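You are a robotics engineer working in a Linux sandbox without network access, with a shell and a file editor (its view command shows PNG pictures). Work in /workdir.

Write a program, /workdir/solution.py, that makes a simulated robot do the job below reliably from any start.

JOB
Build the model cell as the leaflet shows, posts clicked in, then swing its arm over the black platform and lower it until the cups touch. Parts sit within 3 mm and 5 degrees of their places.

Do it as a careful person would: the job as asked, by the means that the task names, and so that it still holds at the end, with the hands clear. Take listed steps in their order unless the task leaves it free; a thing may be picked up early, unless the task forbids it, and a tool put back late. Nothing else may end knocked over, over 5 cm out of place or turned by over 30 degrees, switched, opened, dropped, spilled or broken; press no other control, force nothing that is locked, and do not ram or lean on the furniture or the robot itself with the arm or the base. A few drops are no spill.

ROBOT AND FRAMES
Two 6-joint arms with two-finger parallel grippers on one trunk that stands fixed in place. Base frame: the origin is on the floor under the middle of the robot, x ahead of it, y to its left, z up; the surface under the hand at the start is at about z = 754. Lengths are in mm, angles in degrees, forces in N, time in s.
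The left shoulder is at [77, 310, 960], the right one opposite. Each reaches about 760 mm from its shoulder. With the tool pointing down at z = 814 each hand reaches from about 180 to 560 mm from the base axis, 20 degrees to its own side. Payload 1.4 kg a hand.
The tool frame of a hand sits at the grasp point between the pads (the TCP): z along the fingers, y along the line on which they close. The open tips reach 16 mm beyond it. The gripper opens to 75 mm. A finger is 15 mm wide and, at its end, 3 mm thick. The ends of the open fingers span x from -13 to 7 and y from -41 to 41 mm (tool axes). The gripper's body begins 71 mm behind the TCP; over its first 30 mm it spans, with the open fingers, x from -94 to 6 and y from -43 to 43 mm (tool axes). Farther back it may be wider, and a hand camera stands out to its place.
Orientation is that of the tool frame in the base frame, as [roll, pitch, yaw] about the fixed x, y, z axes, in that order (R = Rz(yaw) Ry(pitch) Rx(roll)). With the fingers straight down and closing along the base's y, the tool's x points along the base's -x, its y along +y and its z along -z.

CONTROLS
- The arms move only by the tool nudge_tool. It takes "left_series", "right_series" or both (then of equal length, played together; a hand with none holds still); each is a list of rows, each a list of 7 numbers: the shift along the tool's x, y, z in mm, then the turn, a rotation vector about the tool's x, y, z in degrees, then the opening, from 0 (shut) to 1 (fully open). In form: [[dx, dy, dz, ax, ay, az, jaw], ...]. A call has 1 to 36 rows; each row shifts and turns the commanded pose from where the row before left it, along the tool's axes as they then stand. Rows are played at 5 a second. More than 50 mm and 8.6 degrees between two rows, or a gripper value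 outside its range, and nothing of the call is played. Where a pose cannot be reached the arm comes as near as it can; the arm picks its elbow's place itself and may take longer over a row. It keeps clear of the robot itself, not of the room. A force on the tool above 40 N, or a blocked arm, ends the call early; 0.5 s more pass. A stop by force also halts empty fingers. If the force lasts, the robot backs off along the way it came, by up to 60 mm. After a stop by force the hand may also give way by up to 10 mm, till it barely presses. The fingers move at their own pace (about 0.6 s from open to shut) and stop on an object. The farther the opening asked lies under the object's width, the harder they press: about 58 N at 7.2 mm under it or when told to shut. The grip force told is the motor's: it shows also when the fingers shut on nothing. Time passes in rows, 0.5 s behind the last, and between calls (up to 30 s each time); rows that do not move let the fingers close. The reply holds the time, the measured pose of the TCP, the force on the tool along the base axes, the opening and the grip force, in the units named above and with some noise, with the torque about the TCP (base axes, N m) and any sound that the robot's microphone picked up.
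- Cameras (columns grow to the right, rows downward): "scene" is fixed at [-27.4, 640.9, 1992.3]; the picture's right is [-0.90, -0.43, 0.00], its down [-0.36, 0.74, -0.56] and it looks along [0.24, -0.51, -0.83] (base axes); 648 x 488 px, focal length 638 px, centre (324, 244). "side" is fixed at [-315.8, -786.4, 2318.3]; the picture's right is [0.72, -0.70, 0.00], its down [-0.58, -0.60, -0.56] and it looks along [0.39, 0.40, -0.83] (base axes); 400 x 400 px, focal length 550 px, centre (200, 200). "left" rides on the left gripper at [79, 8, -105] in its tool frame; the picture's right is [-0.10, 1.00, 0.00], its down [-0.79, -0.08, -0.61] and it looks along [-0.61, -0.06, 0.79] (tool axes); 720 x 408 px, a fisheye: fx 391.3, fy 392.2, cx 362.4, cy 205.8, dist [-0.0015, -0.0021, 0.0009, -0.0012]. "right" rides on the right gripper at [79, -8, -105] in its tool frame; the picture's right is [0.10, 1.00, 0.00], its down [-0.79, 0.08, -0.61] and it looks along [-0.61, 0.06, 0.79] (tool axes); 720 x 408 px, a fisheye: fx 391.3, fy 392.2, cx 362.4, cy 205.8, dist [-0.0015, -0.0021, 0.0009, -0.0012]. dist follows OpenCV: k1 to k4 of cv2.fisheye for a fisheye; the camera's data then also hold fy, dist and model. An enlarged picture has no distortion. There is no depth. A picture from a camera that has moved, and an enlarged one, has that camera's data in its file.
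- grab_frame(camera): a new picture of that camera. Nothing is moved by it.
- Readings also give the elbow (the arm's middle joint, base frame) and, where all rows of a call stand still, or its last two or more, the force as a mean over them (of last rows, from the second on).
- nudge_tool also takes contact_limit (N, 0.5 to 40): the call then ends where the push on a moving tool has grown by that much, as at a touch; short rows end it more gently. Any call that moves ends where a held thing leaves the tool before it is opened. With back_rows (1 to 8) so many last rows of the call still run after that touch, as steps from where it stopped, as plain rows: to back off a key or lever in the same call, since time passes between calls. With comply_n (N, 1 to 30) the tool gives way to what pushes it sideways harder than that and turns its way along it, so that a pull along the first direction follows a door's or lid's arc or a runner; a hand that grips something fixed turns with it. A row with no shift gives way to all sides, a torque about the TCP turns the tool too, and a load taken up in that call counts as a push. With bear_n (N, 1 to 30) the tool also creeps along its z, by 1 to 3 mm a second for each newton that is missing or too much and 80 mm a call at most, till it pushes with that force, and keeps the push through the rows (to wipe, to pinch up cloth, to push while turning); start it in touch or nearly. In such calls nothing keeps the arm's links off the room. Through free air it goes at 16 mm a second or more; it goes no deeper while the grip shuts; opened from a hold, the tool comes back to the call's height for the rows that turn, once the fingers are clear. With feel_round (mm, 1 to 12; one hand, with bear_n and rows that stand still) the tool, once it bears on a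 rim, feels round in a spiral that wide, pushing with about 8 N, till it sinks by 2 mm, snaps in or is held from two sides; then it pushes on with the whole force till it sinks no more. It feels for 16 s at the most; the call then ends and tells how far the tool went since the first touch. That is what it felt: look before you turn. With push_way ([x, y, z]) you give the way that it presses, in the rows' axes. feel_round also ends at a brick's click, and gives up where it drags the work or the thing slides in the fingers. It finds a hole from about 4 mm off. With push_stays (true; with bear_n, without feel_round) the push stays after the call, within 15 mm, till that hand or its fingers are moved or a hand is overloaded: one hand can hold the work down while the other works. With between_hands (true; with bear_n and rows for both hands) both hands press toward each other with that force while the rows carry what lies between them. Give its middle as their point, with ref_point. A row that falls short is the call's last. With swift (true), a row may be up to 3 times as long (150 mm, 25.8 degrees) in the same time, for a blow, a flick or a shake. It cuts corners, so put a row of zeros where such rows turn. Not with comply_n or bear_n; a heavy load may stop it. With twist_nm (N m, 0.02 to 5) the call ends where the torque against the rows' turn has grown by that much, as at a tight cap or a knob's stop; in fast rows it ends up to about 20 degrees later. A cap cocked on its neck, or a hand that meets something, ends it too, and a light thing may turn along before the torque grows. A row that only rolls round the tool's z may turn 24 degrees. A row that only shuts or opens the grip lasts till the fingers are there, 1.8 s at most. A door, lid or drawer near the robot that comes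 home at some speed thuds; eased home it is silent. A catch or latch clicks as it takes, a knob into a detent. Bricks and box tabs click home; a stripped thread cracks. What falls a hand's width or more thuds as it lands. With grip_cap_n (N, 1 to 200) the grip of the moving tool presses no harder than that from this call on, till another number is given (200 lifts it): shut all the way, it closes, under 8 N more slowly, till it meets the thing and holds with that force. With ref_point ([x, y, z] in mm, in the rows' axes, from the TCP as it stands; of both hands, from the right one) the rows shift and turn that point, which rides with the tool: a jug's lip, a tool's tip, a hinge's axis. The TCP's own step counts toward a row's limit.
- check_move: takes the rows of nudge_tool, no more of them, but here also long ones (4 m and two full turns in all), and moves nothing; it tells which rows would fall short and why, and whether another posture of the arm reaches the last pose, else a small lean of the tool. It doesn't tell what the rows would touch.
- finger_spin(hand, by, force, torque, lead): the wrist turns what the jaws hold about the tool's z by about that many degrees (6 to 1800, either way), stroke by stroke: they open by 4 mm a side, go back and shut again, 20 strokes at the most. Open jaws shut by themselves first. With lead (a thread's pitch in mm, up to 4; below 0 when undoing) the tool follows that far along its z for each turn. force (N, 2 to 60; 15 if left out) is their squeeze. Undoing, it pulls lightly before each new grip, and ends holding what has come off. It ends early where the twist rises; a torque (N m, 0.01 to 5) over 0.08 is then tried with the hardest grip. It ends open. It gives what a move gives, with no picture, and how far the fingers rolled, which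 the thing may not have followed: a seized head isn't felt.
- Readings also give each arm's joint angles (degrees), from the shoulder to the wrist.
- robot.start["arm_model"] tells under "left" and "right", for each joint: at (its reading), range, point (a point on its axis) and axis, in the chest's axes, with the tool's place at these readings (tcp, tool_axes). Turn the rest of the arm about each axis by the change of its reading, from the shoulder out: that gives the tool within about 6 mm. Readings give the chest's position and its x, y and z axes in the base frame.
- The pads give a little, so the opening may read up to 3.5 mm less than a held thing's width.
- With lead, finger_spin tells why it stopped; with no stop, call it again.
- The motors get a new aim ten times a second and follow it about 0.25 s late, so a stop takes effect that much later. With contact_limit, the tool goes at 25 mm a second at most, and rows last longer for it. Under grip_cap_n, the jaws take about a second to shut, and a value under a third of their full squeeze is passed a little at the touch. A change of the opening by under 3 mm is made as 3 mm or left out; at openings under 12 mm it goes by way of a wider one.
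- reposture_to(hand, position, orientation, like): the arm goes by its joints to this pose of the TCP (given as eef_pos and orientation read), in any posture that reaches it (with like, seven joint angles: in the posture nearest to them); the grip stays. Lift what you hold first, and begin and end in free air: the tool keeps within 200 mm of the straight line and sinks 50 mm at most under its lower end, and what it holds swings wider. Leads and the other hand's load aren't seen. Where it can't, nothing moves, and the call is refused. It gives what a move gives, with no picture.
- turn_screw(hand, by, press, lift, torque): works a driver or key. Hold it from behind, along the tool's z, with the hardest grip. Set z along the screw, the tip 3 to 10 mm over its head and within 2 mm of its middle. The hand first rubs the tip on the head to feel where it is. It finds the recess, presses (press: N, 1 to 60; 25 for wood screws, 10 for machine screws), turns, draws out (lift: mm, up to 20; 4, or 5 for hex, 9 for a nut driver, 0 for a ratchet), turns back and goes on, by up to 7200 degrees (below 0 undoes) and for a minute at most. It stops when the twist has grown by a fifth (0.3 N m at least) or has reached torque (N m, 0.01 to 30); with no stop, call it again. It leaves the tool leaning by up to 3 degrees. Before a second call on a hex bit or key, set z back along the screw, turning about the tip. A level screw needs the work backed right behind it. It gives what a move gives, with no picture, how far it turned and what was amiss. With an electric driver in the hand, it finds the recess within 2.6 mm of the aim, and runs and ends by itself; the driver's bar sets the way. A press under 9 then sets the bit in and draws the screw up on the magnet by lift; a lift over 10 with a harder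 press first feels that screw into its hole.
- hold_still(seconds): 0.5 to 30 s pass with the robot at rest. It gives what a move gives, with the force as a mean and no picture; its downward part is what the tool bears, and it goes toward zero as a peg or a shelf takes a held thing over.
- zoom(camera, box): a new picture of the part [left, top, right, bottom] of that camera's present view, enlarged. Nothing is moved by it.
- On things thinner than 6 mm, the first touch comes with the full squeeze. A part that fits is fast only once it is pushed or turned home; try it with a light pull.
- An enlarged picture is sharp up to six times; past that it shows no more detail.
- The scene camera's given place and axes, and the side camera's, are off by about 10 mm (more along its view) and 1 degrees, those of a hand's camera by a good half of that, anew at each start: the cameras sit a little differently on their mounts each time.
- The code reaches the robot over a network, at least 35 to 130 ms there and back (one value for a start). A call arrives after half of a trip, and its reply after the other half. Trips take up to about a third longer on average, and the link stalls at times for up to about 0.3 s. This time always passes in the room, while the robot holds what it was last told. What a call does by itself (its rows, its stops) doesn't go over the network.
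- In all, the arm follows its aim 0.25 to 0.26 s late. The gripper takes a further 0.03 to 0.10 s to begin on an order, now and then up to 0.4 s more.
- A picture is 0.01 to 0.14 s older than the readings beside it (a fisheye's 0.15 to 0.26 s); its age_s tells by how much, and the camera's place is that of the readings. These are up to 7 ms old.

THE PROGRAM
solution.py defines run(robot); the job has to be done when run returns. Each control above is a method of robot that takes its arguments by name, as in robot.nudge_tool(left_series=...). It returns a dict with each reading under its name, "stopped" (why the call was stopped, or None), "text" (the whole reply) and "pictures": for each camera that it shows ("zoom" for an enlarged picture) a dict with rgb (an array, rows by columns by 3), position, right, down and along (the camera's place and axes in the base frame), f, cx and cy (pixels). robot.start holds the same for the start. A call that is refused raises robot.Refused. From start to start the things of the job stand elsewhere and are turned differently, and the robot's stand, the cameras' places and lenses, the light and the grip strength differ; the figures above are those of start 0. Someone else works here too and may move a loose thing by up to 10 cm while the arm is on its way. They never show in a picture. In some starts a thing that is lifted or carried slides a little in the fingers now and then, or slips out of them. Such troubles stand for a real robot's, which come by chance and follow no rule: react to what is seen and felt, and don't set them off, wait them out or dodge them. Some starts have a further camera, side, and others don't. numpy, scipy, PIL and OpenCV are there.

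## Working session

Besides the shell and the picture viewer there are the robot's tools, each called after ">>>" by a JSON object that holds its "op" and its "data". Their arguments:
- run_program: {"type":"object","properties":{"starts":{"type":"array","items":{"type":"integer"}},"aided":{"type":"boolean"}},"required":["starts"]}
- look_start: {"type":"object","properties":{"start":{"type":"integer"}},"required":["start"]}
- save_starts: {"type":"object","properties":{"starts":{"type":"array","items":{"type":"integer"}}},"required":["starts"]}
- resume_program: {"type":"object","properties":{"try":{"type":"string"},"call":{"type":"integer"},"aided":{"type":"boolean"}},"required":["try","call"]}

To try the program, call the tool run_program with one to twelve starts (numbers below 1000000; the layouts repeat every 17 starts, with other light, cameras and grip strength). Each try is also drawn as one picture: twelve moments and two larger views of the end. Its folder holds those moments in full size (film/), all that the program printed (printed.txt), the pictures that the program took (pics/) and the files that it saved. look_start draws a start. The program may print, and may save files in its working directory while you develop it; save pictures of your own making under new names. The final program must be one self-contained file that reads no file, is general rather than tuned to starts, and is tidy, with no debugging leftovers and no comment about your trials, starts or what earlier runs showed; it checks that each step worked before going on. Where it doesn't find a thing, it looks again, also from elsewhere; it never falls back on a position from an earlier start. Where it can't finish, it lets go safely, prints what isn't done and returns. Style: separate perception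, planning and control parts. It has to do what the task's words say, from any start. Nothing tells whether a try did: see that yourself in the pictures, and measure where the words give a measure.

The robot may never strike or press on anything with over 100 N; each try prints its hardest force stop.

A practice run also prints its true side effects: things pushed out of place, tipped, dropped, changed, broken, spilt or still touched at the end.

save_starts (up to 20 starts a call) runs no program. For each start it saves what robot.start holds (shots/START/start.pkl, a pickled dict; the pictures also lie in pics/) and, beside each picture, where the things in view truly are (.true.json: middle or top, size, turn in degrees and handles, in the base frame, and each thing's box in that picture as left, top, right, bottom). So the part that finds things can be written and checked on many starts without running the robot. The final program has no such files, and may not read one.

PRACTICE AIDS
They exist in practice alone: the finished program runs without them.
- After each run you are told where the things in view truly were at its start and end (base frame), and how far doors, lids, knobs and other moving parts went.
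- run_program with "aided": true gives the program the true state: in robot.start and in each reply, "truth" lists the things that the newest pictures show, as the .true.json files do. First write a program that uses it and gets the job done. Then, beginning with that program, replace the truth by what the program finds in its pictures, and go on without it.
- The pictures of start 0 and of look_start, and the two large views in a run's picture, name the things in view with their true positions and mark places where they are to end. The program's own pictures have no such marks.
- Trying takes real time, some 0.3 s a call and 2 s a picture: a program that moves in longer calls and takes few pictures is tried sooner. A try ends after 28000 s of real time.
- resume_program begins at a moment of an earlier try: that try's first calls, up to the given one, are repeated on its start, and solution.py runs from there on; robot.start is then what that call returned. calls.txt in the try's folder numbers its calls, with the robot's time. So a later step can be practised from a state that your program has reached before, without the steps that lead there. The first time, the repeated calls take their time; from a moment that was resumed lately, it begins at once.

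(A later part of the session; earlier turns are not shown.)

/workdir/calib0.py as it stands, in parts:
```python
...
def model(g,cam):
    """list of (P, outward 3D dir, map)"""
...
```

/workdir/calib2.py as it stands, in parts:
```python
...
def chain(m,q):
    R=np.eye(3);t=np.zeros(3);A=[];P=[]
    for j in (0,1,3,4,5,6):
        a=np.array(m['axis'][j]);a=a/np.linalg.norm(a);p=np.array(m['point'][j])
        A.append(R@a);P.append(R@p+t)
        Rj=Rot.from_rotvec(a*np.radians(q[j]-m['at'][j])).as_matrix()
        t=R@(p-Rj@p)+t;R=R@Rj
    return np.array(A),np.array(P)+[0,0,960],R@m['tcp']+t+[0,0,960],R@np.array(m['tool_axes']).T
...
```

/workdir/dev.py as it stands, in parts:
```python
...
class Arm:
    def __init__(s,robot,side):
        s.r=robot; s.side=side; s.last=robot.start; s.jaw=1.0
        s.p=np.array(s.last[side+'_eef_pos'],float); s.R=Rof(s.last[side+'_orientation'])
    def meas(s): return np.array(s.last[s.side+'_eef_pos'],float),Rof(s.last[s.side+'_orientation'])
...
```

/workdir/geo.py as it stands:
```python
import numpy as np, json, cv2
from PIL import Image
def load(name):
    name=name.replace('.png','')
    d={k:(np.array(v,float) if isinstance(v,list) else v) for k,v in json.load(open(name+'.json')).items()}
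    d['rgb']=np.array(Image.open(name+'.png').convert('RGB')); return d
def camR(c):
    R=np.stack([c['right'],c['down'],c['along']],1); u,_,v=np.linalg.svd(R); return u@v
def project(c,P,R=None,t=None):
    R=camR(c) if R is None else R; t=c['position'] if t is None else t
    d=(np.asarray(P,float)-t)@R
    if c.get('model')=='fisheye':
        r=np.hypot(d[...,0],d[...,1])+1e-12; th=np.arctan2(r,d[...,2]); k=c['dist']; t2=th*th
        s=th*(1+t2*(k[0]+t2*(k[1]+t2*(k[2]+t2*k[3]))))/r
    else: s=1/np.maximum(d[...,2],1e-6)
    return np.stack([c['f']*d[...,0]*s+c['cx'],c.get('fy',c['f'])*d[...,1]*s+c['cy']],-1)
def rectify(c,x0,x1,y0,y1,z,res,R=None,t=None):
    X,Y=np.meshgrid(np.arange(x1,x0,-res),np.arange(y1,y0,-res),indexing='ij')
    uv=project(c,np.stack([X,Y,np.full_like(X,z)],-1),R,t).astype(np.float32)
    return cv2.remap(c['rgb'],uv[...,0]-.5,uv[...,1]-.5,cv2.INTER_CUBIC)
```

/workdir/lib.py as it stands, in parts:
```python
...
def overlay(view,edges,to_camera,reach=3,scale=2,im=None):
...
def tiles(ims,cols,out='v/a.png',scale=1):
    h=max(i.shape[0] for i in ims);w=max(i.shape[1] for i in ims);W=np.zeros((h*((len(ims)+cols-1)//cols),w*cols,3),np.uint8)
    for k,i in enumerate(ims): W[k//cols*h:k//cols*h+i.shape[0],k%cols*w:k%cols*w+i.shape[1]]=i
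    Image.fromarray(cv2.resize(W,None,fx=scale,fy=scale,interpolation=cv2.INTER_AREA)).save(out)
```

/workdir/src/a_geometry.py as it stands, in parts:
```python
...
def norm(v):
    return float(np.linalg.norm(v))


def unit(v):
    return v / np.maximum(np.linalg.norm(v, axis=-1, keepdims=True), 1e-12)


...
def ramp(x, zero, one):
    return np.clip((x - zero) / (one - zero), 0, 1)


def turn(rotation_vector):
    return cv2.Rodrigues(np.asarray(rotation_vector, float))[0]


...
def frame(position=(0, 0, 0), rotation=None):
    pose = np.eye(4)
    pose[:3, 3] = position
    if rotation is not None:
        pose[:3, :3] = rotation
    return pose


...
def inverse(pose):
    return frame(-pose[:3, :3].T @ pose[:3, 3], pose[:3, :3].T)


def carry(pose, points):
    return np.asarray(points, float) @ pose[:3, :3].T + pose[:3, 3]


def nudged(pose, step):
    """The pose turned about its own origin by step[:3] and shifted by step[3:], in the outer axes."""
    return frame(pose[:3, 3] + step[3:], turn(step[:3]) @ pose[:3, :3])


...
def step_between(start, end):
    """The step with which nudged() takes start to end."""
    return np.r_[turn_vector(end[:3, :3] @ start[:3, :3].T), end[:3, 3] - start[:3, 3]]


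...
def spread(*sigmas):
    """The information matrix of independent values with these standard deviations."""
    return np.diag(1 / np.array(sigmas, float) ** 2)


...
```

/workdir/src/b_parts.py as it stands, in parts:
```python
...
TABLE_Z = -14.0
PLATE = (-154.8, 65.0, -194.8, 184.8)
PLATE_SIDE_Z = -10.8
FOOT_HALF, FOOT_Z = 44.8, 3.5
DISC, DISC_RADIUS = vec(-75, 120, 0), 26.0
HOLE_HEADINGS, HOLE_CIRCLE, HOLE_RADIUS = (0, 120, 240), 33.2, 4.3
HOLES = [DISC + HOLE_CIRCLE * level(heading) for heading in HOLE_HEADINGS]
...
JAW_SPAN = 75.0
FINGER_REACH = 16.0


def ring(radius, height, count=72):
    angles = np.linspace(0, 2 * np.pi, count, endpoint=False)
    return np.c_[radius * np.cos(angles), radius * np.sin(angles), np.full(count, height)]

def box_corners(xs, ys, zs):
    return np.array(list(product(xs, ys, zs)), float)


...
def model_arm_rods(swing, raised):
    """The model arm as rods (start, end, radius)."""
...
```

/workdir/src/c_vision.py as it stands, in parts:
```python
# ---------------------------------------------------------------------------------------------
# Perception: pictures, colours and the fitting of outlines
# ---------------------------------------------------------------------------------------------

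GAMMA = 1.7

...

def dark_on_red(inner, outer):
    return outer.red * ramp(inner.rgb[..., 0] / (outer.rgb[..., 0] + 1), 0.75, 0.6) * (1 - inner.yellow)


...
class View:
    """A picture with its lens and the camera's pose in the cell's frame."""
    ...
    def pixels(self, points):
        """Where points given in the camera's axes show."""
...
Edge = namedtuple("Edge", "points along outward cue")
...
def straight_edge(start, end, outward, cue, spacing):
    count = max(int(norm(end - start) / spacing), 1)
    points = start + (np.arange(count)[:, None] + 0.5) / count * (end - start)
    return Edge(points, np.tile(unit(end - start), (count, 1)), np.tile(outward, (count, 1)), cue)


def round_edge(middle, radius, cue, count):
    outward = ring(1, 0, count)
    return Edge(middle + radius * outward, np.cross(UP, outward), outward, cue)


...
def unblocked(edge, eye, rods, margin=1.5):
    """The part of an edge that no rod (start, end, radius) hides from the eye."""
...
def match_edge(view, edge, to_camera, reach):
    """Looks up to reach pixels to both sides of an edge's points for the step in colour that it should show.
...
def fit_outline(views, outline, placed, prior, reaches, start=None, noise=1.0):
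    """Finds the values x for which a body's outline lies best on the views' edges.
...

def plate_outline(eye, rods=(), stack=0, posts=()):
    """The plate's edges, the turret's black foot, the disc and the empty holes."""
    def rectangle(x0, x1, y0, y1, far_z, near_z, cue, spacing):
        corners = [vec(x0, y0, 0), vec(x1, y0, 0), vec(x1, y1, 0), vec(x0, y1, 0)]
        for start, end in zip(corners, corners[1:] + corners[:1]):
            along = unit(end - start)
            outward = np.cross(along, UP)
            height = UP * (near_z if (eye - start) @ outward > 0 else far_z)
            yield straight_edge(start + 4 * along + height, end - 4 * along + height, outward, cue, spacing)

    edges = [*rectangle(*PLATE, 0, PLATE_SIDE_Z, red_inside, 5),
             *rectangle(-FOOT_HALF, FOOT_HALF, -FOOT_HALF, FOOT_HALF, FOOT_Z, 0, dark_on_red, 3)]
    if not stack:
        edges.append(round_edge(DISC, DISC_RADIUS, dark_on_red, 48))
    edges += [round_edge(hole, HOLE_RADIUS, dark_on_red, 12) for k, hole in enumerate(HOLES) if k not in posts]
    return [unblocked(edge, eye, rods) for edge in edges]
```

```bash
cd /workdir; python3 - <<'E'
s=open('src/c_vision.py').read()
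s=s.replace("GAMMA = 1.7","GAMMA = 2.0")
a=s.index("def plate_outline"); 
s=s[:a]+'''def rectangle_sides(x0, x1, y0, y1, eye):
    """Each side as start, end, outward direction, and how far outside it the eye is for its height."""
    corners = [vec(x0, y0, 0), vec(x1, y0, 0), vec(x1, y1, 0), vec(x0, y1, 0)]
    for start, end in zip(corners, corners[1:] + corners[:1]):
        along = unit(end - start)
        outward = np.cross(along, UP)
        yield start + 4 * along, end - 4 * along, outward, (eye - start) @ outward / eye[2]


def plate_outline(eye, rods=(), covered=False, filled=()):
    """The plate's edges, the turret's black foot, the disc unless it is covered, and the empty holes."""
    edges = []
    for start, end, outward, slant in rectangle_sides(*PLATE, eye):
        if slant < 0:
            edges.append(straight_edge(start, end, outward, red_inside, 5))
        elif slant > 0.2:
            edges.append(straight_edge(start, end, outward, red_top, 7))
            edges.append(straight_edge(start + TABLE_Z * UP, end + TABLE_Z * UP, outward, dark_on_table, 7))
    for start, end, outward, slant in rectangle_sides(-FOOT_HALF, FOOT_HALF, -FOOT_HALF, FOOT_HALF, eye):
        height = UP * (FOOT_Z if slant < 0 else 0)
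        edges.append(straight_edge(start + height, end + height, outward, dark_on_red, 3))
    if not covered:
        edges.append(round_edge(DISC, DISC_RADIUS, dark_on_red, 48))
    edges += [round_edge(hole, HOLE_RADIUS, dark_on_red, 12) for k, hole in enumerate(HOLES) if k not in filled]
    return [unblocked(edge, eye, rods) for edge in edges]


'''
s=s.replace('''def dark_on_red(''','''def red_top(inner, outer):
    return inner.red * ramp(outer.warm, 0.3, 0.5) * ramp(outer.rgb[..., 0] / (inner.rgb[..., 0] + 1), 0.9, 0.8)


def dark_on_table(inner, outer):
    return (1 - outer.red) * (1 - outer.yellow) * ramp(inner.rgb[..., 1] / (outer.rgb[..., 1] + 1), 0.8, 0.6)


def dark_on_red(''')
open('src/c_vision.py','w').write(s)
s=open('src/b_parts.py').read()
s=s.replace("PLATE_SIDE_Z = -10.8\n","").replace("44.8, 3.5","44.9, 4.0")
open('src/b_parts.py','w').write(s)
E
cat > t6.py <<'E'
from lib import *
from scipy.optimize import least_squares
V0=np.array([[6,0.3,16],[6,2.5,16],[6,3.5,14],[6,7,-12],[6,24,-55],[-7,0,15],[-28,.5,0],[-50,1,-22],[-70,1.5,-33.]])
SEG=[(0,1,[0,0,1],.6),(2,3,[0,1,0],1.5),(3,4,[0,1,0],2.5),(0,5,[0,-1,0],1.5),(5,6,[0,-1,0],2.5),(6,7,[0,-1,0],3),(7,8,[0,-1,0],3)]
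def outline(V,w):
    out=[]
    for s in (1,-1):
        m=vec(1,s,1);U=(V+[0,w/2,0])*m
        for a,b,o,sp in SEG:
            if a in(0,5,6,7) and b>4 and w<45: continue
            n=max(int(norm(V0[a]-V0[b])/sp),1); t=(np.arange(n)[:,None]+.5)/n*.8+.1
            out.append(Edge(U[a]+t*(U[b]-U[a]),np.tile(unit(U[b]-U[a]),(n,1)),np.tile(o*m,(n,1)),black_inside))
    return out
sets=[]
for i in range(17):
    d=pickle.load(open(f'shots/{i}/start.pkl','rb'))
    for side in('left','right'):
        v=View(d['pictures'][side]); tool=frame(d[side+'_eef_pos'],Rotation.from_euler('xyz',d[side+'_orientation'],degrees=True).as_matrix())
        sets.append(dict(views=[(v,75)],m0=inverse(tool)@v.told_pose,x=np.zeros(6),name=(i,side)))
        if (i,side)==(10,'left'):
            for f,w in (('003_left',75),('007_left',51),('010_left',12),('013_left',0),('004_zoom',75),('008_zoom',51),('011_zoom',12),('014_zoom',0)): sets[-1]['views'].append((View(load('runs/007_start10/pics/'+f)),w))
print(sets[0]['m0'],sets[1]['m0'])
V=V0.copy(); sig=vec(.012,.012,.012,4,4,4)
for it,reach in enumerate((25,15,10,8,5,3,3)):
    if it==0:
        for S in sets:
            v=S['views'][0][0]; S['x']=fit_outline([v],lambda e:outline(V,75),lambda x,v:inverse(nudged(S['m0'],x)),spread(*sig),(30,20,10)).x
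    M=[]
    for S in sets:
        tc=inverse(nudged(S['m0'],S['x'])); mm=[]
        for v,w in S['views']:
            ed=outline(V,w);P=np.concatenate([e.points for e in ed]); f=[match_edge(v,e,tc,reach*(1 if v.fisheye is not None else 2)) for e in ed]
            Q=np.concatenate([x[0] for x in f]); idx=[np.argmin(np.linalg.norm(P-q,axis=1)) for q in Q]
            mm.append((idx,np.concatenate([x[1] for x in f]),np.concatenate([x[2] for x in f])))
        M.append(mm)
    def res_set(k,Vv,x):
        S=sets[k];tc=inverse(nudged(S['m0'],x))
        return np.concatenate([np.sum((v.pixels(carry(tc,np.concatenate([e.points for e in outline(Vv,w)])[idx]))-q)*n,1) for (v,w),(idx,q,n) in zip(S['views'],M[k])])
    nv=V.size;N=nv+6*len(sets)
    for inner in range(2):
        H=np.zeros((N,N));g=np.zeros(N);allr=[]
        for k,S in enumerate(sets):
            r=res_set(k,V,S['x']);allr.append(r)
            J=np.stack([(res_set(k,V+e.reshape(V.shape)*.01,S['x'])-r)/.01 for e in np.eye(nv)]+[(res_set(k,V,S['x']+e*1e-4)-r)/1e-4 for e in np.eye(6)],1)
            w=1/(1+(r/(reach/4))**2)**1.5; ii=np.r_[np.arange(nv),nv+6*k+np.arange(6)]
            H[np.ix_(ii,ii)]+=J.T@(J*w[:,None]);g[ii]+=J.T@(w*r)
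        pv=np.full(V.shape,1/3**2); pv[0,2]=pv[0,0]=1
        pr=np.r_[pv.ravel(),np.tile(1/sig**2,len(sets))];cur=np.r_[(V-V0).ravel(),np.concatenate([S['x'] for S in sets])]
        d=-np.linalg.solve(H+np.diag(pr),g+pr*cur);V=V+d[:nv].reshape(V.shape)
        for k,S in enumerate(sets): S['x']=S['x']+d[nv+6*k:nv+6*k+6]
    print(reach,np.median(abs(np.concatenate(allr))))
print(repr(V));X=np.array([S['x'] for S in sets]);X[:,:3]/=DEG
for s in (0,1): print(X[s::2].mean(0),X[s::2].std(0))
print(X[:6])
S=sets[20];tc=inverse(nudged(S['m0'],S['x']))
tiles([overlay(v,outline(V,w),tc,scale=1) for v,w in S['views'][5:8]],3,scale=.8)
E
python3 t6.py
```

```text
[[  -0.1    -0.79   -0.61   79.3 ]
 [   1.     -0.08   -0.06    7.65]
 [   0.     -0.61    0.79 -104.45]
 [   0.      0.      0.      1.  ]] [[   0.1    -0.79   -0.61   78.68]
 [   1.      0.08    0.06   -7.18]
 [  -0.     -0.61    0.79 -105.84]
 [   0.      0.      0.      1.  ]]
25 0.19011172342142055
15 0.15477779864712193
10 0.1203494745854242
8 0.12021202257028216
5 0.11125121743762056
3 0.10925371191075145
3 0.11125054999274568
array([[  5.27,   0.02,  15.38],
       [  6.74,   1.22,  13.46],
       [  5.89,   3.17,  13.91],
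       [  6.24,   7.46, -12.1 ],
       [  8.58,  22.73, -55.28],
       [ -5.5 ,   0.11,  15.73],
       [-18.87,   0.18,   0.99],
       [-45.98,   1.84, -30.41],
       [-62.1 ,   3.82, -42.95]])
[-0.26 -0.01 -0.07 -2.92  0.19  2.29] [0.35 0.35 0.36 6.33 4.02 5.77]
[0.1  0.1  0.1  0.89 1.06 0.35] [0.34 0.35 0.27 4.08 2.8  5.73]
[[-0.38 -0.81  0.05  0.94  4.23 -2.56]
 [ 0.25  0.47  0.39 -5.68  0.43  8.6 ]
 [-0.46 -0.45  0.15 -0.71  1.61  3.75]
 [ 0.21  0.35  0.74  2.29  0.79 -0.29]
 [-0.17  0.12 -0.12  0.82  7.28  1.34]
 [ 0.08  0.23 -0.08 -1.08 -2.4  -5.18]]
```

View /workdir/v/a.png

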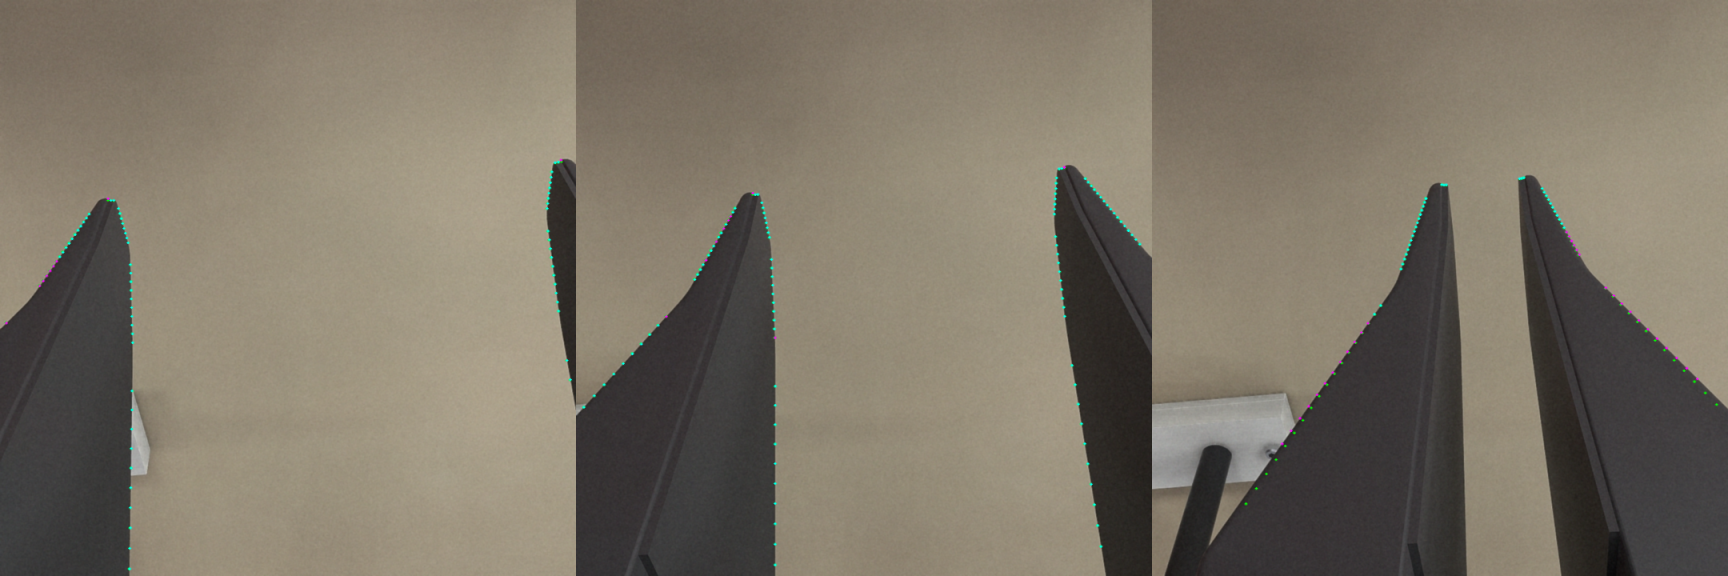

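```bash
cd /workdir
python3 - <<'E'
s=open('src/b_parts.py').read()
s=s.replace("""FINGER_REACH = 16.0
""","""FINGER_REACH = 16.0
# One finger as its camera sees it, in the tool's axes with y counted from its pad: tip, outer and inner edge.
FINGER_TIP = [vec(5.3, 0, 15.4), vec(6.7, 1.2, 13.5)]
FINGER_OUTER = [vec(5.9, 3.2, 13.9), vec(6.2, 7.5, -12.1), vec(8.6, 22.7, -55.3)]
FINGER_INNER = [FINGER_TIP[0], vec(-5.5, 0.1, 15.7), vec(-18.9, 0.2, 1), vec(-46, 1.8, -30.4), vec(-62.1, 3.8, -43)]
""")
s+='''def hand_spheres(width):
    """The hand with its fingers this far apart, as rows of x, y, z and radius in the tool's axes."""
    finger = [(x, thick / 2, z, thick / 2) for z, thick, xs in (
        (13, 5, (4, -4)), (2, 7, (3, -8, -19)), (-12, 9, (2, -15, -32)), (-25, 14, (0, -20, -45)),
        (-40, 19, (-2, -25, -50, -70)), (-55, 24, (-5, -30, -55, -85)), (-70, 24, (-5, -35))) for x in xs]
    spheres = [(x, sign * (y + width / 2), z, radius) for x, y, z, radius in finger for sign in (1, -1)]
    spheres += [(x, y, -86, 17) for x in (-10, -44, -78) for y in (-28, 0, 28)]
    spheres += [(x, y, -77, 8) for x in (0, -88) for y in (-37, 37)]
    spheres += [(-44, 0, z, 31) for z in (-115, -145, -175, -205)] + [(-82, 0, -108, 17)]
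    spheres += [(87, 0, -115, 26), (55, 0, -121, 11), (30, 0, -124, 11), (5, 0, -127, 11)]
    return np.array(spheres, float)


'''
open('src/b_parts.py','w').write(s)
s=open('src/c_vision.py').read()
s+='''def finger_outline(width):
    """The edges of both fingers, in the tool's axes."""
    lines = [(FINGER_TIP, UP, 0.6), (FINGER_OUTER, vec(0, 1, 0), 2), (FINGER_INNER, vec(0, -1, 0), 2)]
    edges = []
    for (line, outward, spacing), mirror in product(lines, (vec(1, 1, 1), vec(1, -1, 1))):
        corners = (np.array(line) + vec(0, width / 2, 0)) * mirror
        for start, end in zip(corners, corners[1:]):
            trim = 0.1 * (end - start)
            edges.append(straight_edge(start + trim, end - trim, outward * mirror, black_inside, spacing))
    return edges


def find_mount(view, told_mount):
    """The camera's true pose on the hand, from the open fingers in its picture, or None."""
    edges = finger_outline(JAW_SPAN)
    fits = [fit_outline([view], lambda eye: edges, lambda x, _: inverse(nudged(told_mount, x)),
                        spread(0.007, 0.007, 0.007, 6, 6, 6), (36, 24, 12, 6, 3, 3), np.r_[0, 0, 0, shift])
            for shift in (vec(0, 0, 0), 10 * told_mount[:3, 2], -10 * told_mount[:3, 2], vec(0, 8, 0), vec(0, -8, 0))]
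    best = max(fits, key=lambda fit: fit.count)
    return nudged(told_mount, best.x) if best.share > 0.55 else None


def hide_hand(view, mount, width):
    """Marks the pixels that the hand itself covers."""
    finger = np.array([*FINGER_TIP, *FINGER_OUTER, vec(9, 25, -72), *FINGER_INNER[1:], vec(-95, 4, -50), vec(-95, 25, -72)])
    finger += vec(0, width / 2, 0)
    pad = np.array([*FINGER_TIP, *FINGER_OUTER[:2], *FINGER_INNER[1:3]]) + vec(0, width / 2, 0)
    blade = finger[[3, 4, 5, 7, 8, 9, 10, 11]]
    rail = box_corners((-94, 9), (-62, 62), (-95, -62))
    for body in (pad, blade, pad * (1, -1, 1), blade * (1, -1, 1), rail):
        lines = np.concatenate([np.linspace(a, b, 8) for a, b in product(body, body)])
        local = carry(inverse(mount), lines)
        flat = (local[:, :2] / np.maximum(local[:, 2:], 5)).astype(np.float32)
        hull = local[cv2.convexHull(flat, returnPoints=False)[:, 0]]
        rim = np.concatenate([np.linspace(a, b, 12) for a, b in zip(hull, np.roll(hull, -1, 0))])
        cv2.fillPoly(view.hidden, [np.round(np.clip(view.pixels(rim), -3000, 3000)).astype(np.int32)], 1)
    grow = 2 * int(view.focal[0] / 130) + 1
    view.hidden = cv2.dilate(view.hidden, np.ones((grow, grow), np.uint8))


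'''
open('src/c_vision.py','w').write(s)
E
cat > src/e_kinematics.py <<'E'
# ---------------------------------------------------------------------------------------------
# The arms: kinematics, and their calibration from pictures of the plate
# ---------------------------------------------------------------------------------------------

Posture = namedtuple("Posture", "tool axes points")


class Chain:
    """An arm's six joints in the robot's base frame, with angles in radians."""

    def __init__(self, model, chest):
        joints = [k for k, (low, high) in enumerate(model["range"]) if high > low]
        self.home = np.array(model["at"])[joints] * DEG
        self.limits = np.array(model["range"])[joints].T * DEG
        self.axes = unit(np.array(model["axis"], float)[joints])
        self.points = np.array(model["point"])[joints] + chest
        u, _, vt = np.linalg.svd(np.array(model["tool_axes"]).T)
        self.tool = frame(np.array(model["tcp"]) + chest, u @ vt)

    def posture(self, angles):
        rotation, shift, axes, points = np.eye(3), np.zeros(3), [], []
        for axis, point, angle in zip(self.axes, self.points, angles - self.home):
            axes.append(rotation @ axis)
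            points.append(rotation @ point + shift)
            rotation = rotation @ turn(axis * angle)
            shift = points[-1] - rotation @ point
        return Posture(frame(shift, rotation) @ self.tool, np.array(axes), np.array(points))

    def solve(self, tool, near):
        """The angles, found from a posture near them, that give this tool pose, or None."""
        angles = np.array(near, float)
        scale = vec(200, 200, 200, 1, 1, 1)
        for _ in range(25):
            posture = self.posture(angles)
            miss = step_between(posture.tool, tool) * scale
            if norm(miss) < 0.01:
                return angles
            slopes = joint_slopes(posture.axes, posture.points, posture.tool[:3, 3]) * scale[:, None]
            step = np.linalg.solve(slopes.T @ slopes + 4 * np.eye(6), slopes.T @ miss)
            angles = np.clip(angles + step * min(1, 0.5 / norm(step)), self.limits[0] - 0.2, self.limits[1] + 0.2)
        return None


def joint_slopes(axes, points, origin):
    """How a frame at the origin turns and shifts for each joint's turn, 6 by 6."""
    return np.vstack([axes.T, np.cross(axes, origin - points).T])


class Calibration:
    """Tells where the tool truly is in the cell's frame, from the angles that the motors read.

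    Its values are the pose of the arm's foot, each joint's zero, the sag of three joints under the
    arm's weight, and a last correction of the camera's mount.
    """

    SIGMAS = np.r_[[0.8 * DEG] * 3, [10] * 3, [2.5 * DEG] * 6, [0.3 * DEG] * 3, [0.3 * DEG] * 3, [0.7] * 3]
    PLAY = np.diag(np.r_[[0.12 * DEG] * 3, [0.6] * 3] ** 2)

    def __init__(self, chain, base, mount):
        self.chain, self.first_base, self.mount = chain, base, mount
        self.values = np.zeros(len(self.SIGMAS))
        self.covariance = np.diag(self.SIGMAS ** 2)
        self.sightings = []

    @property
    def base(self):
        foot = frame(self.chain.points[0])
        return nudged(self.first_base @ foot, self.values[:6]) @ inverse(foot)

    def loads(self, angles):
        """The torques of the arm's weight on the shoulder, the elbow and the wrist, in N m."""
        tool, axes, points = self.chain.posture(angles)
        middles = np.array([points[1:3].mean(0), points[2:4].mean(0), carry(tool, (-40, 0, -140))])
        moments = np.cross(middles[None] - points[1:4, None], -UP) * vec(0.012, 0.010, 0.015)[:, None]
        return np.sum(axes[1:4] * np.sum(moments * np.triu(np.ones((3, 3)))[..., None], 1), 1)

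    def bend(self, angles):
        return self.values[6:12] + np.r_[0, self.values[12:15] * self.loads(angles), 0, 0]

    def posture(self, angles):
        """The true posture in the cell's frame."""
        tool, axes, points = self.chain.posture(angles + self.bend(angles))
        base = self.base
        return Posture(base @ tool, axes @ base[:3, :3].T, carry(base, points))

    def solve(self, tool, near):
        """The angles that the motors read when the tool truly has this pose, or None."""
        true = self.chain.solve(inverse(self.base) @ tool, near)
        return None if true is None else true - self.bend(true - self.bend(true))

    def camera(self, angles):
        """The camera's pose, and its slopes with respect to the values."""
        tool, axes, points = self.posture(angles)
        pose = tool @ nudged(self.mount, self.values[15:])
        joints = joint_slopes(axes, points, pose[:3, 3])
        foot = np.hstack([joint_slopes(np.eye(3), points[0], pose[:3, 3]), np.eye(6)[:, 3:]])
        return pose, np.hstack([foot, joints, joints[:, 1:4] * self.loads(angles), np.kron(np.eye(2), tool[:3, :3])])

    def expected_camera(self, angles):
        """The camera's pose and its covariance."""
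        pose, slopes = self.camera(angles)
        return pose, slopes @ self.covariance @ slopes.T + self.PLAY

    def learn(self, angles, camera, information):
        """Takes in a camera pose that was seen; it replaces an earlier one from much the same posture."""
        weight = np.linalg.solve(np.eye(6) + information @ self.PLAY, information)
        self.sightings = [s for s in self.sightings if np.abs(s[0] - angles).max() > 3 * DEG] + [(angles, camera, weight)]
        for _ in range(3 if len(self.sightings) < 4 else 1):
            normal, pull = np.diag(self.SIGMAS ** -2), -self.values / self.SIGMAS ** 2
            for at, seen, weight in self.sightings:
                pose, slopes = self.camera(at)
                normal += slopes.T @ weight @ slopes
                pull += slopes.T @ weight @ step_between(pose, seen)
            self.covariance = np.linalg.inv(normal)
            self.values = self.values + self.covariance @ pull


E
cat > t7.py <<'E'
from lib import *
import time
rods=model_arm_rods(70,35); ims=[]
for run in ('006_start1','006_start9','006_start14'):
    D=pickle.load(open(f'runs/{run}/log.pkl','rb')); d=pickle.load(open(f'shots/{run[9:]}/start.pkl','rb'))
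    for side in ('left','right'):
        ch=Chain(d['arm_model'][side],vec(0,0,960)); v=View(d['pictures'][side])
        m0=inverse(ch.tool)@v.told_pose; m=find_mount(v,m0)
        cal=Calibration(ch,frame(-D['pv']+[5,-6,0]),m); q=ch.home; E=[];t0=time.time()
        for e in D['log']:
            if e['side']!=side: continue
            v=View(e['r']['pictures'][side]); q=ch.solve(v.told_pose@inverse(m0),q); hide_hand(v,m,75)
            g,C=cal.expected_camera(q); big=np.sqrt(np.trace(C[:3,:3]))>.02
            f=fit_outline([v],lambda eye:plate_outline(eye,rods),lambda x,v:inverse(nudged(g,x)),np.linalg.inv(C*2),(45,30,15,7,3,3) if big else (12,6,3,3))
            v.pose=nudged(g,f.x); cal.learn(q,v.pose,f.information)
            tcp=(v.pose@inverse(m))[:3,3]-(g@inverse(m))[:3,3]; E.append(np.r_[f.x[:3]/DEG,tcp,f.share])
            if len(E)==3 and len(ims)<2: ims.append(overlay(v,plate_outline(v.pose[:3,3],rods),inverse(v.pose),scale=1))
        E=np.array(E); val=cal.values/np.where(cal.SIGMAS<.1,DEG,1)
        print(run,side,'first',np.linalg.norm(E[:6,3:6],axis=1),'rest rms',np.sqrt((E[6:,:6]**2).mean(0)),'minshare',E[:,6].min().round(2),round(time.time()-t0,1)); print('   ',val)
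tiles(ims,2)
E
python3 t7.py
```

```text
006_start1 left first [8.18 1.75 0.51 2.6  2.05 0.79] rest rms [0.04 0.06 0.13 0.4  0.67 0.18] minshare 0.98 2.5
    [  0.03  -0.57   0.05 -16.65   6.21  -3.99  -0.53  -0.87  -0.6   -2.41  -2.12  -1.96   0.07   0.11   0.05   0.17  -0.24  -0.04  -0.31   0.15  -0.02]
006_start1 right first [9.19 1.6  0.53 2.21 1.76 0.72] rest rms [0.06 0.09 0.08 0.35 0.52 0.39] minshare 0.98 1.7
    [-0.13 -0.86  0.02 -5.06  5.19  0.87  0.19  0.49  0.61 -1.   -0.16  1.03 -0.02  0.04  0.39  0.07 -0.05  0.01  0.    0.   -0.18]
006_start9 left first [9.1  1.09 0.32 1.31 1.99 0.72] rest rms [0.04 0.08 0.11 0.7  0.65 0.34] minshare 0.98 2.5
    [-0.03 -0.45  0.01 -6.15  5.05 -2.79 -0.09 -0.92 -0.5  -0.44  0.23  1.16  0.06  0.24  0.09  0.32 -0.12 -0.11 -0.62  0.2  -0.02]
006_start9 right first [7.57 1.41 0.5  1.67 1.84 1.01] rest rms [0.05 0.09 0.08 0.54 0.81 0.44] minshare 0.97 1.6
    [-0.08 -0.62 -0.01 -6.19  8.09  1.65 -0.12 -0.58  1.5  -2.18 -0.43 -2.75  0.02 -0.    0.49  0.   -0.07  0.1   0.47 -0.36 -0.24]
006_start14 left first [12.85  1.67  1.53  3.26  0.91  1.17] rest rms [0.04 0.05 0.11 0.37 0.71 0.24] minshare 0.99 1.9
    [ 0.12 -0.75 -0.   14.99  2.83 -3.68  0.03 -0.45  0.37  3.85  0.63 -1.23  0.04  0.16  0.17  0.09  0.08 -0.11 -0.6   0.33 -0.04]
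006_start14 right first [4.7  5.15 0.85 2.62 1.59 0.64] rest rms [0.09 0.06 0.15 0.6  0.59 0.39] minshare 0.98 1.5
    [-0.41 -0.56  0.05  1.97  8.21  2.21  0.51 -0.22  1.36 -0.83 -0.28 -4.56 -0.04  0.08  0.35 -0.03 -0.01  0.13  0.52 -0.5  -0.21]
```

View /workdir/v/a.png

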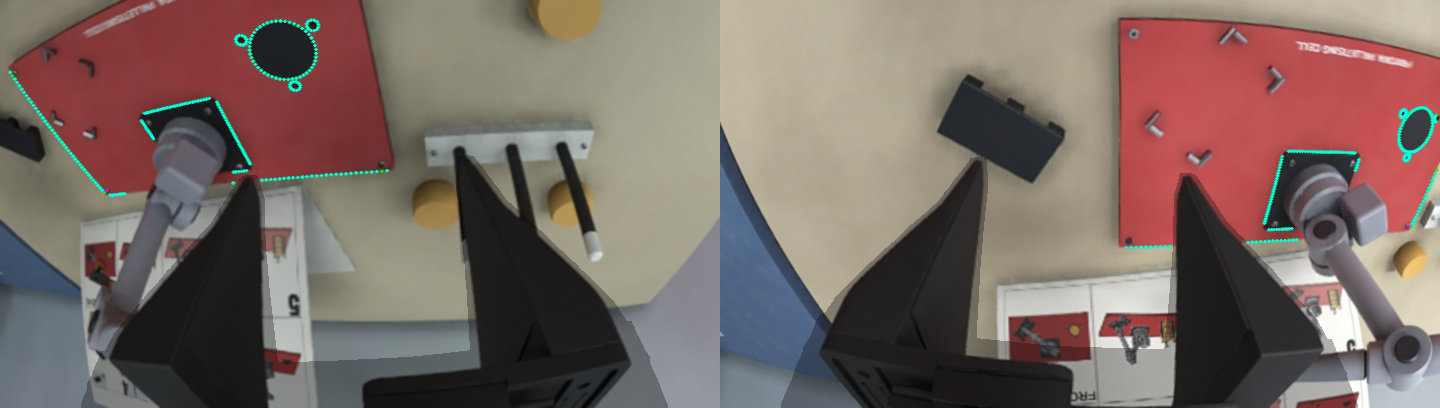

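```bash
cd /workdir && ls && ls src runs && wc -l src/*
```

```text
body.py
calib0.py
calib1.py
calib2.py
dev.py
fixedcams.pkl
geo.py
lib.py
mont.py
pics
runs
shots
solution.py
src
start0
t1.py
t2.py
t3.py
t4.py
t5.py
t6.py
t7.py
v
runs:
002_start0
003_start8
003_start9
004_start1
005_start7
005_start8
006_start1
006_start14
006_start14b
006_start1b
006_start9
006_start9b
007_start10

src:
a_geometry.py
b_parts.py
c_vision.py
e_kinematics.py
  123 src/a_geometry.py
   80 src/b_parts.py
  297 src/c_vision.py
  117 src/e_kinematics.py
  617 total
```

```bash
cd /workdir && cat src/a_geometry.py src/b_parts.py
```

```text
"""Builds the model cell: cheeses on the disc, posts round them, platform in its corners, arm swung and lowered.

Lengths are in mm. Places are given in the cell's frame: its origin lies on the red plate under the
turret's axis, z points up, and the disc lies towards -x and +y. The arms' readings are some degrees
off, so every picture of the plate also calibrates the arm that carries the camera.
"""
from collections import namedtuple
from functools import cached_property
from itertools import product

import cv2
import numpy as np
from scipy.spatial.transform import Rotation


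class Trouble(Exception):
    """A step that cannot be completed."""


# ---------------------------------------------------------------------------------------------
# Geometry
# ---------------------------------------------------------------------------------------------

UP = np.array([0.0, 0.0, 1.0])
DEG = np.pi / 180


def vec(*values):
    return np.array(values, float)


def norm(v):
    return float(np.linalg.norm(v))


def unit(v):
    return v / np.maximum(np.linalg.norm(v, axis=-1, keepdims=True), 1e-12)


def level(heading):
    """The horizontal unit vector at a heading in degrees."""
    return vec(np.cos(heading * DEG), np.sin(heading * DEG), 0)


def heading_of(v):
    return float(np.arctan2(v[1], v[0]) / DEG)


def wrap(angle, period=360.0):
    return (angle + period / 2) % period - period / 2


def ramp(x, zero, one):
    return np.clip((x - zero) / (one - zero), 0, 1)


def turn(rotation_vector):
    return cv2.Rodrigues(np.asarray(rotation_vector, float))[0]


def turn_vector(rotation):
    return Rotation.from_matrix(rotation).as_rotvec()


def frame(position=(0, 0, 0), rotation=None):
    pose = np.eye(4)
    pose[:3, 3] = position
    if rotation is not None:
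        pose[:3, :3] = rotation
    return pose


def upright(position, heading=0.0):
    return frame(position, turn(UP * heading * DEG))


def inverse(pose):
    return frame(-pose[:3, :3].T @ pose[:3, 3], pose[:3, :3].T)


def carry(pose, points):
    return np.asarray(points, float) @ pose[:3, :3].T + pose[:3, 3]


def nudged(pose, step):
    """The pose turned about its own origin by step[:3] and shifted by step[3:], in the outer axes."""
    return frame(pose[:3, 3] + step[3:], turn(step[:3]) @ pose[:3, :3])


def shifted(pose, shift):
    return frame(pose[:3, 3] + shift, pose[:3, :3])


def step_between(start, end):
    """The step with which nudged() takes start to end."""
    return np.r_[turn_vector(end[:3, :3] @ start[:3, :3].T), end[:3, 3] - start[:3, 3]]


def poses_between(start, end, shift, angle):
    """Poses on the straight way, at most shift mm and angle degrees apart, without the start."""
    step = step_between(start, end)
    count = int(np.ceil(max(norm(step[3:]) / shift, norm(step[:3]) / (angle * DEG), 1e-9)))
    return [nudged(start, step * k / count) for k in range(1, count + 1)]


def hand_pose(point, heading, lean):
    """A tool pose: fingers down, camera looking along the heading, fingertips leaning forward."""
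    return frame(point, turn(UP * heading * DEG) @ turn([0, -lean * DEG, 0]) @ np.diag([-1.0, 1.0, -1.0]))


def spread(*sigmas):
    """The information matrix of independent values with these standard deviations."""
    return np.diag(1 / np.array(sigmas, float) ** 2)


def gap_to_rods(points, starts, ends):
    """Distances of N points from M line segments, N by M."""
    along = ends - starts
    offset = points[:, None] - starts
    share = np.clip(np.sum(offset * along, -1) / np.maximum(np.sum(along * along, -1), 1e-9), 0, 1)
    return np.linalg.norm(offset - share[..., None] * along, axis=-1)


# ---------------------------------------------------------------------------------------------
# The kit's and the hand's dimensions
# ---------------------------------------------------------------------------------------------

TABLE_Z = -14.0
PLATE = (-154.8, 65.0, -194.8, 184.8)
FOOT_HALF, FOOT_Z = 44.9, 4.0
DISC, DISC_RADIUS = vec(-75, 120, 0), 26.0
HOLE_HEADINGS, HOLE_CIRCLE, HOLE_RADIUS = (0, 120, 240), 33.2, 4.3
HOLES = [DISC + HOLE_CIRCLE * level(heading) for heading in HOLE_HEADINGS]
NEST_HEADING = -127.9
NEST = 150 * level(NEST_HEADING)

CHEESE_HEIGHT, CHEESE_RADIUS, CHEESE_FACE_RADIUS = 30.0, 25.5, 22.8
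POST_RADIUS, POST_HEIGHT, POST_CAP, PEG_LENGTH = 6.0, 117.0, 20.0, 10.0
PLATFORM_SIZE = vec(54, 96, 18)

# The model arm, in its own plane (outward, sideways, up) with the arm raised by RAISED degrees.
RAISED, SWUNG = 35.0, 70.0
SHOULDER, ELBOW, WRIST, CUPS = vec(14, 0, 64), vec(4, 0, 194), vec(121, 0, 150), vec(152, 0, 104)

JAW_SPAN = 75.0
FINGER_REACH = 16.0
# One finger as its camera sees it, in the tool's axes with y counted from its pad: tip, outer and inner edge.
FINGER_TIP = [vec(5.3, 0, 15.4), vec(6.7, 1.2, 13.5)]
FINGER_OUTER = [vec(5.9, 3.2, 13.9), vec(6.2, 7.5, -12.1), vec(8.6, 22.7, -55.3)]
FINGER_INNER = [FINGER_TIP[0], vec(-5.5, 0.1, 15.7), vec(-18.9, 0.2, 1), vec(-46, 1.8, -30.4), vec(-62.1, 3.8, -43)]


def ring(radius, height, count=72):
    angles = np.linspace(0, 2 * np.pi, count, endpoint=False)
    return np.c_[radius * np.cos(angles), radius * np.sin(angles), np.full(count, height)]


def box_corners(xs, ys, zs):
    return np.array(list(product(xs, ys, zs)), float)


CHEESE_BODY = np.vstack([
    ring(CHEESE_RADIUS - (CHEESE_RADIUS - CHEESE_FACE_RADIUS) * s * s, s * CHEESE_HEIGHT / 2)
    for s in np.linspace(-1, 1, 9)])
PLATFORM_BODIES = [box_corners((-27, 27), (-48, 48), (3.5, 9))] + [
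    box_corners((-27, 27), (y - 8, y + 8), (-9, 3.5)) for y in (-40, 0, 40)]


def model_arm_frames(swing, raised):
    """Poses of the model's turret and of its arm, for angles counted from their end places."""
    turret = upright((0, 0, 0), NEST_HEADING + swing)
    hinge = frame(SHOULDER, turn([0, (RAISED - raised) * DEG, 0])) @ frame(-SHOULDER)
    return turret, turret @ hinge


def model_arm_rods(swing, raised):
    """The model arm as rods (start, end, radius)."""
    turret, arm = model_arm_frames(swing, raised)
    side = vec(0, 1, 0)
    forearm = unit(WRIST - ELBOW)
    on_turret = [(vec(0, 0, 0), vec(0, 0, 20), 36), (SHOULDER - 14 * side, SHOULDER + 22 * side, 25),
                 (vec(-36, -8, 55), vec(-36, -8, 78), 28), (vec(-36, 8, 55), vec(-36, 8, 78), 28)]
    on_arm = [(SHOULDER, ELBOW, 15), (ELBOW - 8 * side, ELBOW + 8 * side, 23),
              (ELBOW - 28 * forearm, ELBOW + 22 * forearm, 19), (ELBOW, WRIST, 13),
              (WRIST - 6 * side, WRIST + 6 * side, 16), (WRIST, (WRIST + CUPS) / 2, 9),
              (CUPS - 20 * side + vec(-8, 0, 12), CUPS + 20 * side + vec(-8, 0, 12), 20)]
    return [(carry(pose, a), carry(pose, b), radius)
            for pose, rods in ((turret, on_turret), (arm, on_arm)) for a, b, radius in rods]


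def hand_spheres(width):
    """The hand with its fingers this far apart, as rows of x, y, z and radius in the tool's axes."""
    finger = [(x, thick / 2, z, thick / 2) for z, thick, xs in (
        (13, 5, (4, -4)), (2, 7, (3, -8, -19)), (-12, 9, (2, -15, -32)), (-25, 14, (0, -20, -45)),
        (-40, 19, (-2, -25, -50, -70)), (-55, 24, (-5, -30, -55, -85)), (-70, 24, (-5, -35))) for x in xs]
    spheres = [(x, sign * (y + width / 2), z, radius) for x, y, z, radius in finger for sign in (1, -1)]
    spheres += [(x, y, -86, 17) for x in (-10, -44, -78) for y in (-28, 0, 28)]
    spheres += [(x, y, -77, 8) for x in (0, -88) for y in (-37, 37)]
    spheres += [(-44, 0, z, 31) for z in (-115, -145, -175, -205)] + [(-82, 0, -108, 17)]
    spheres += [(87, 0, -115, 26), (55, 0, -121, 11), (30, 0, -124, 11), (5, 0, -127, 11)]
    return np.array(spheres, float)
```

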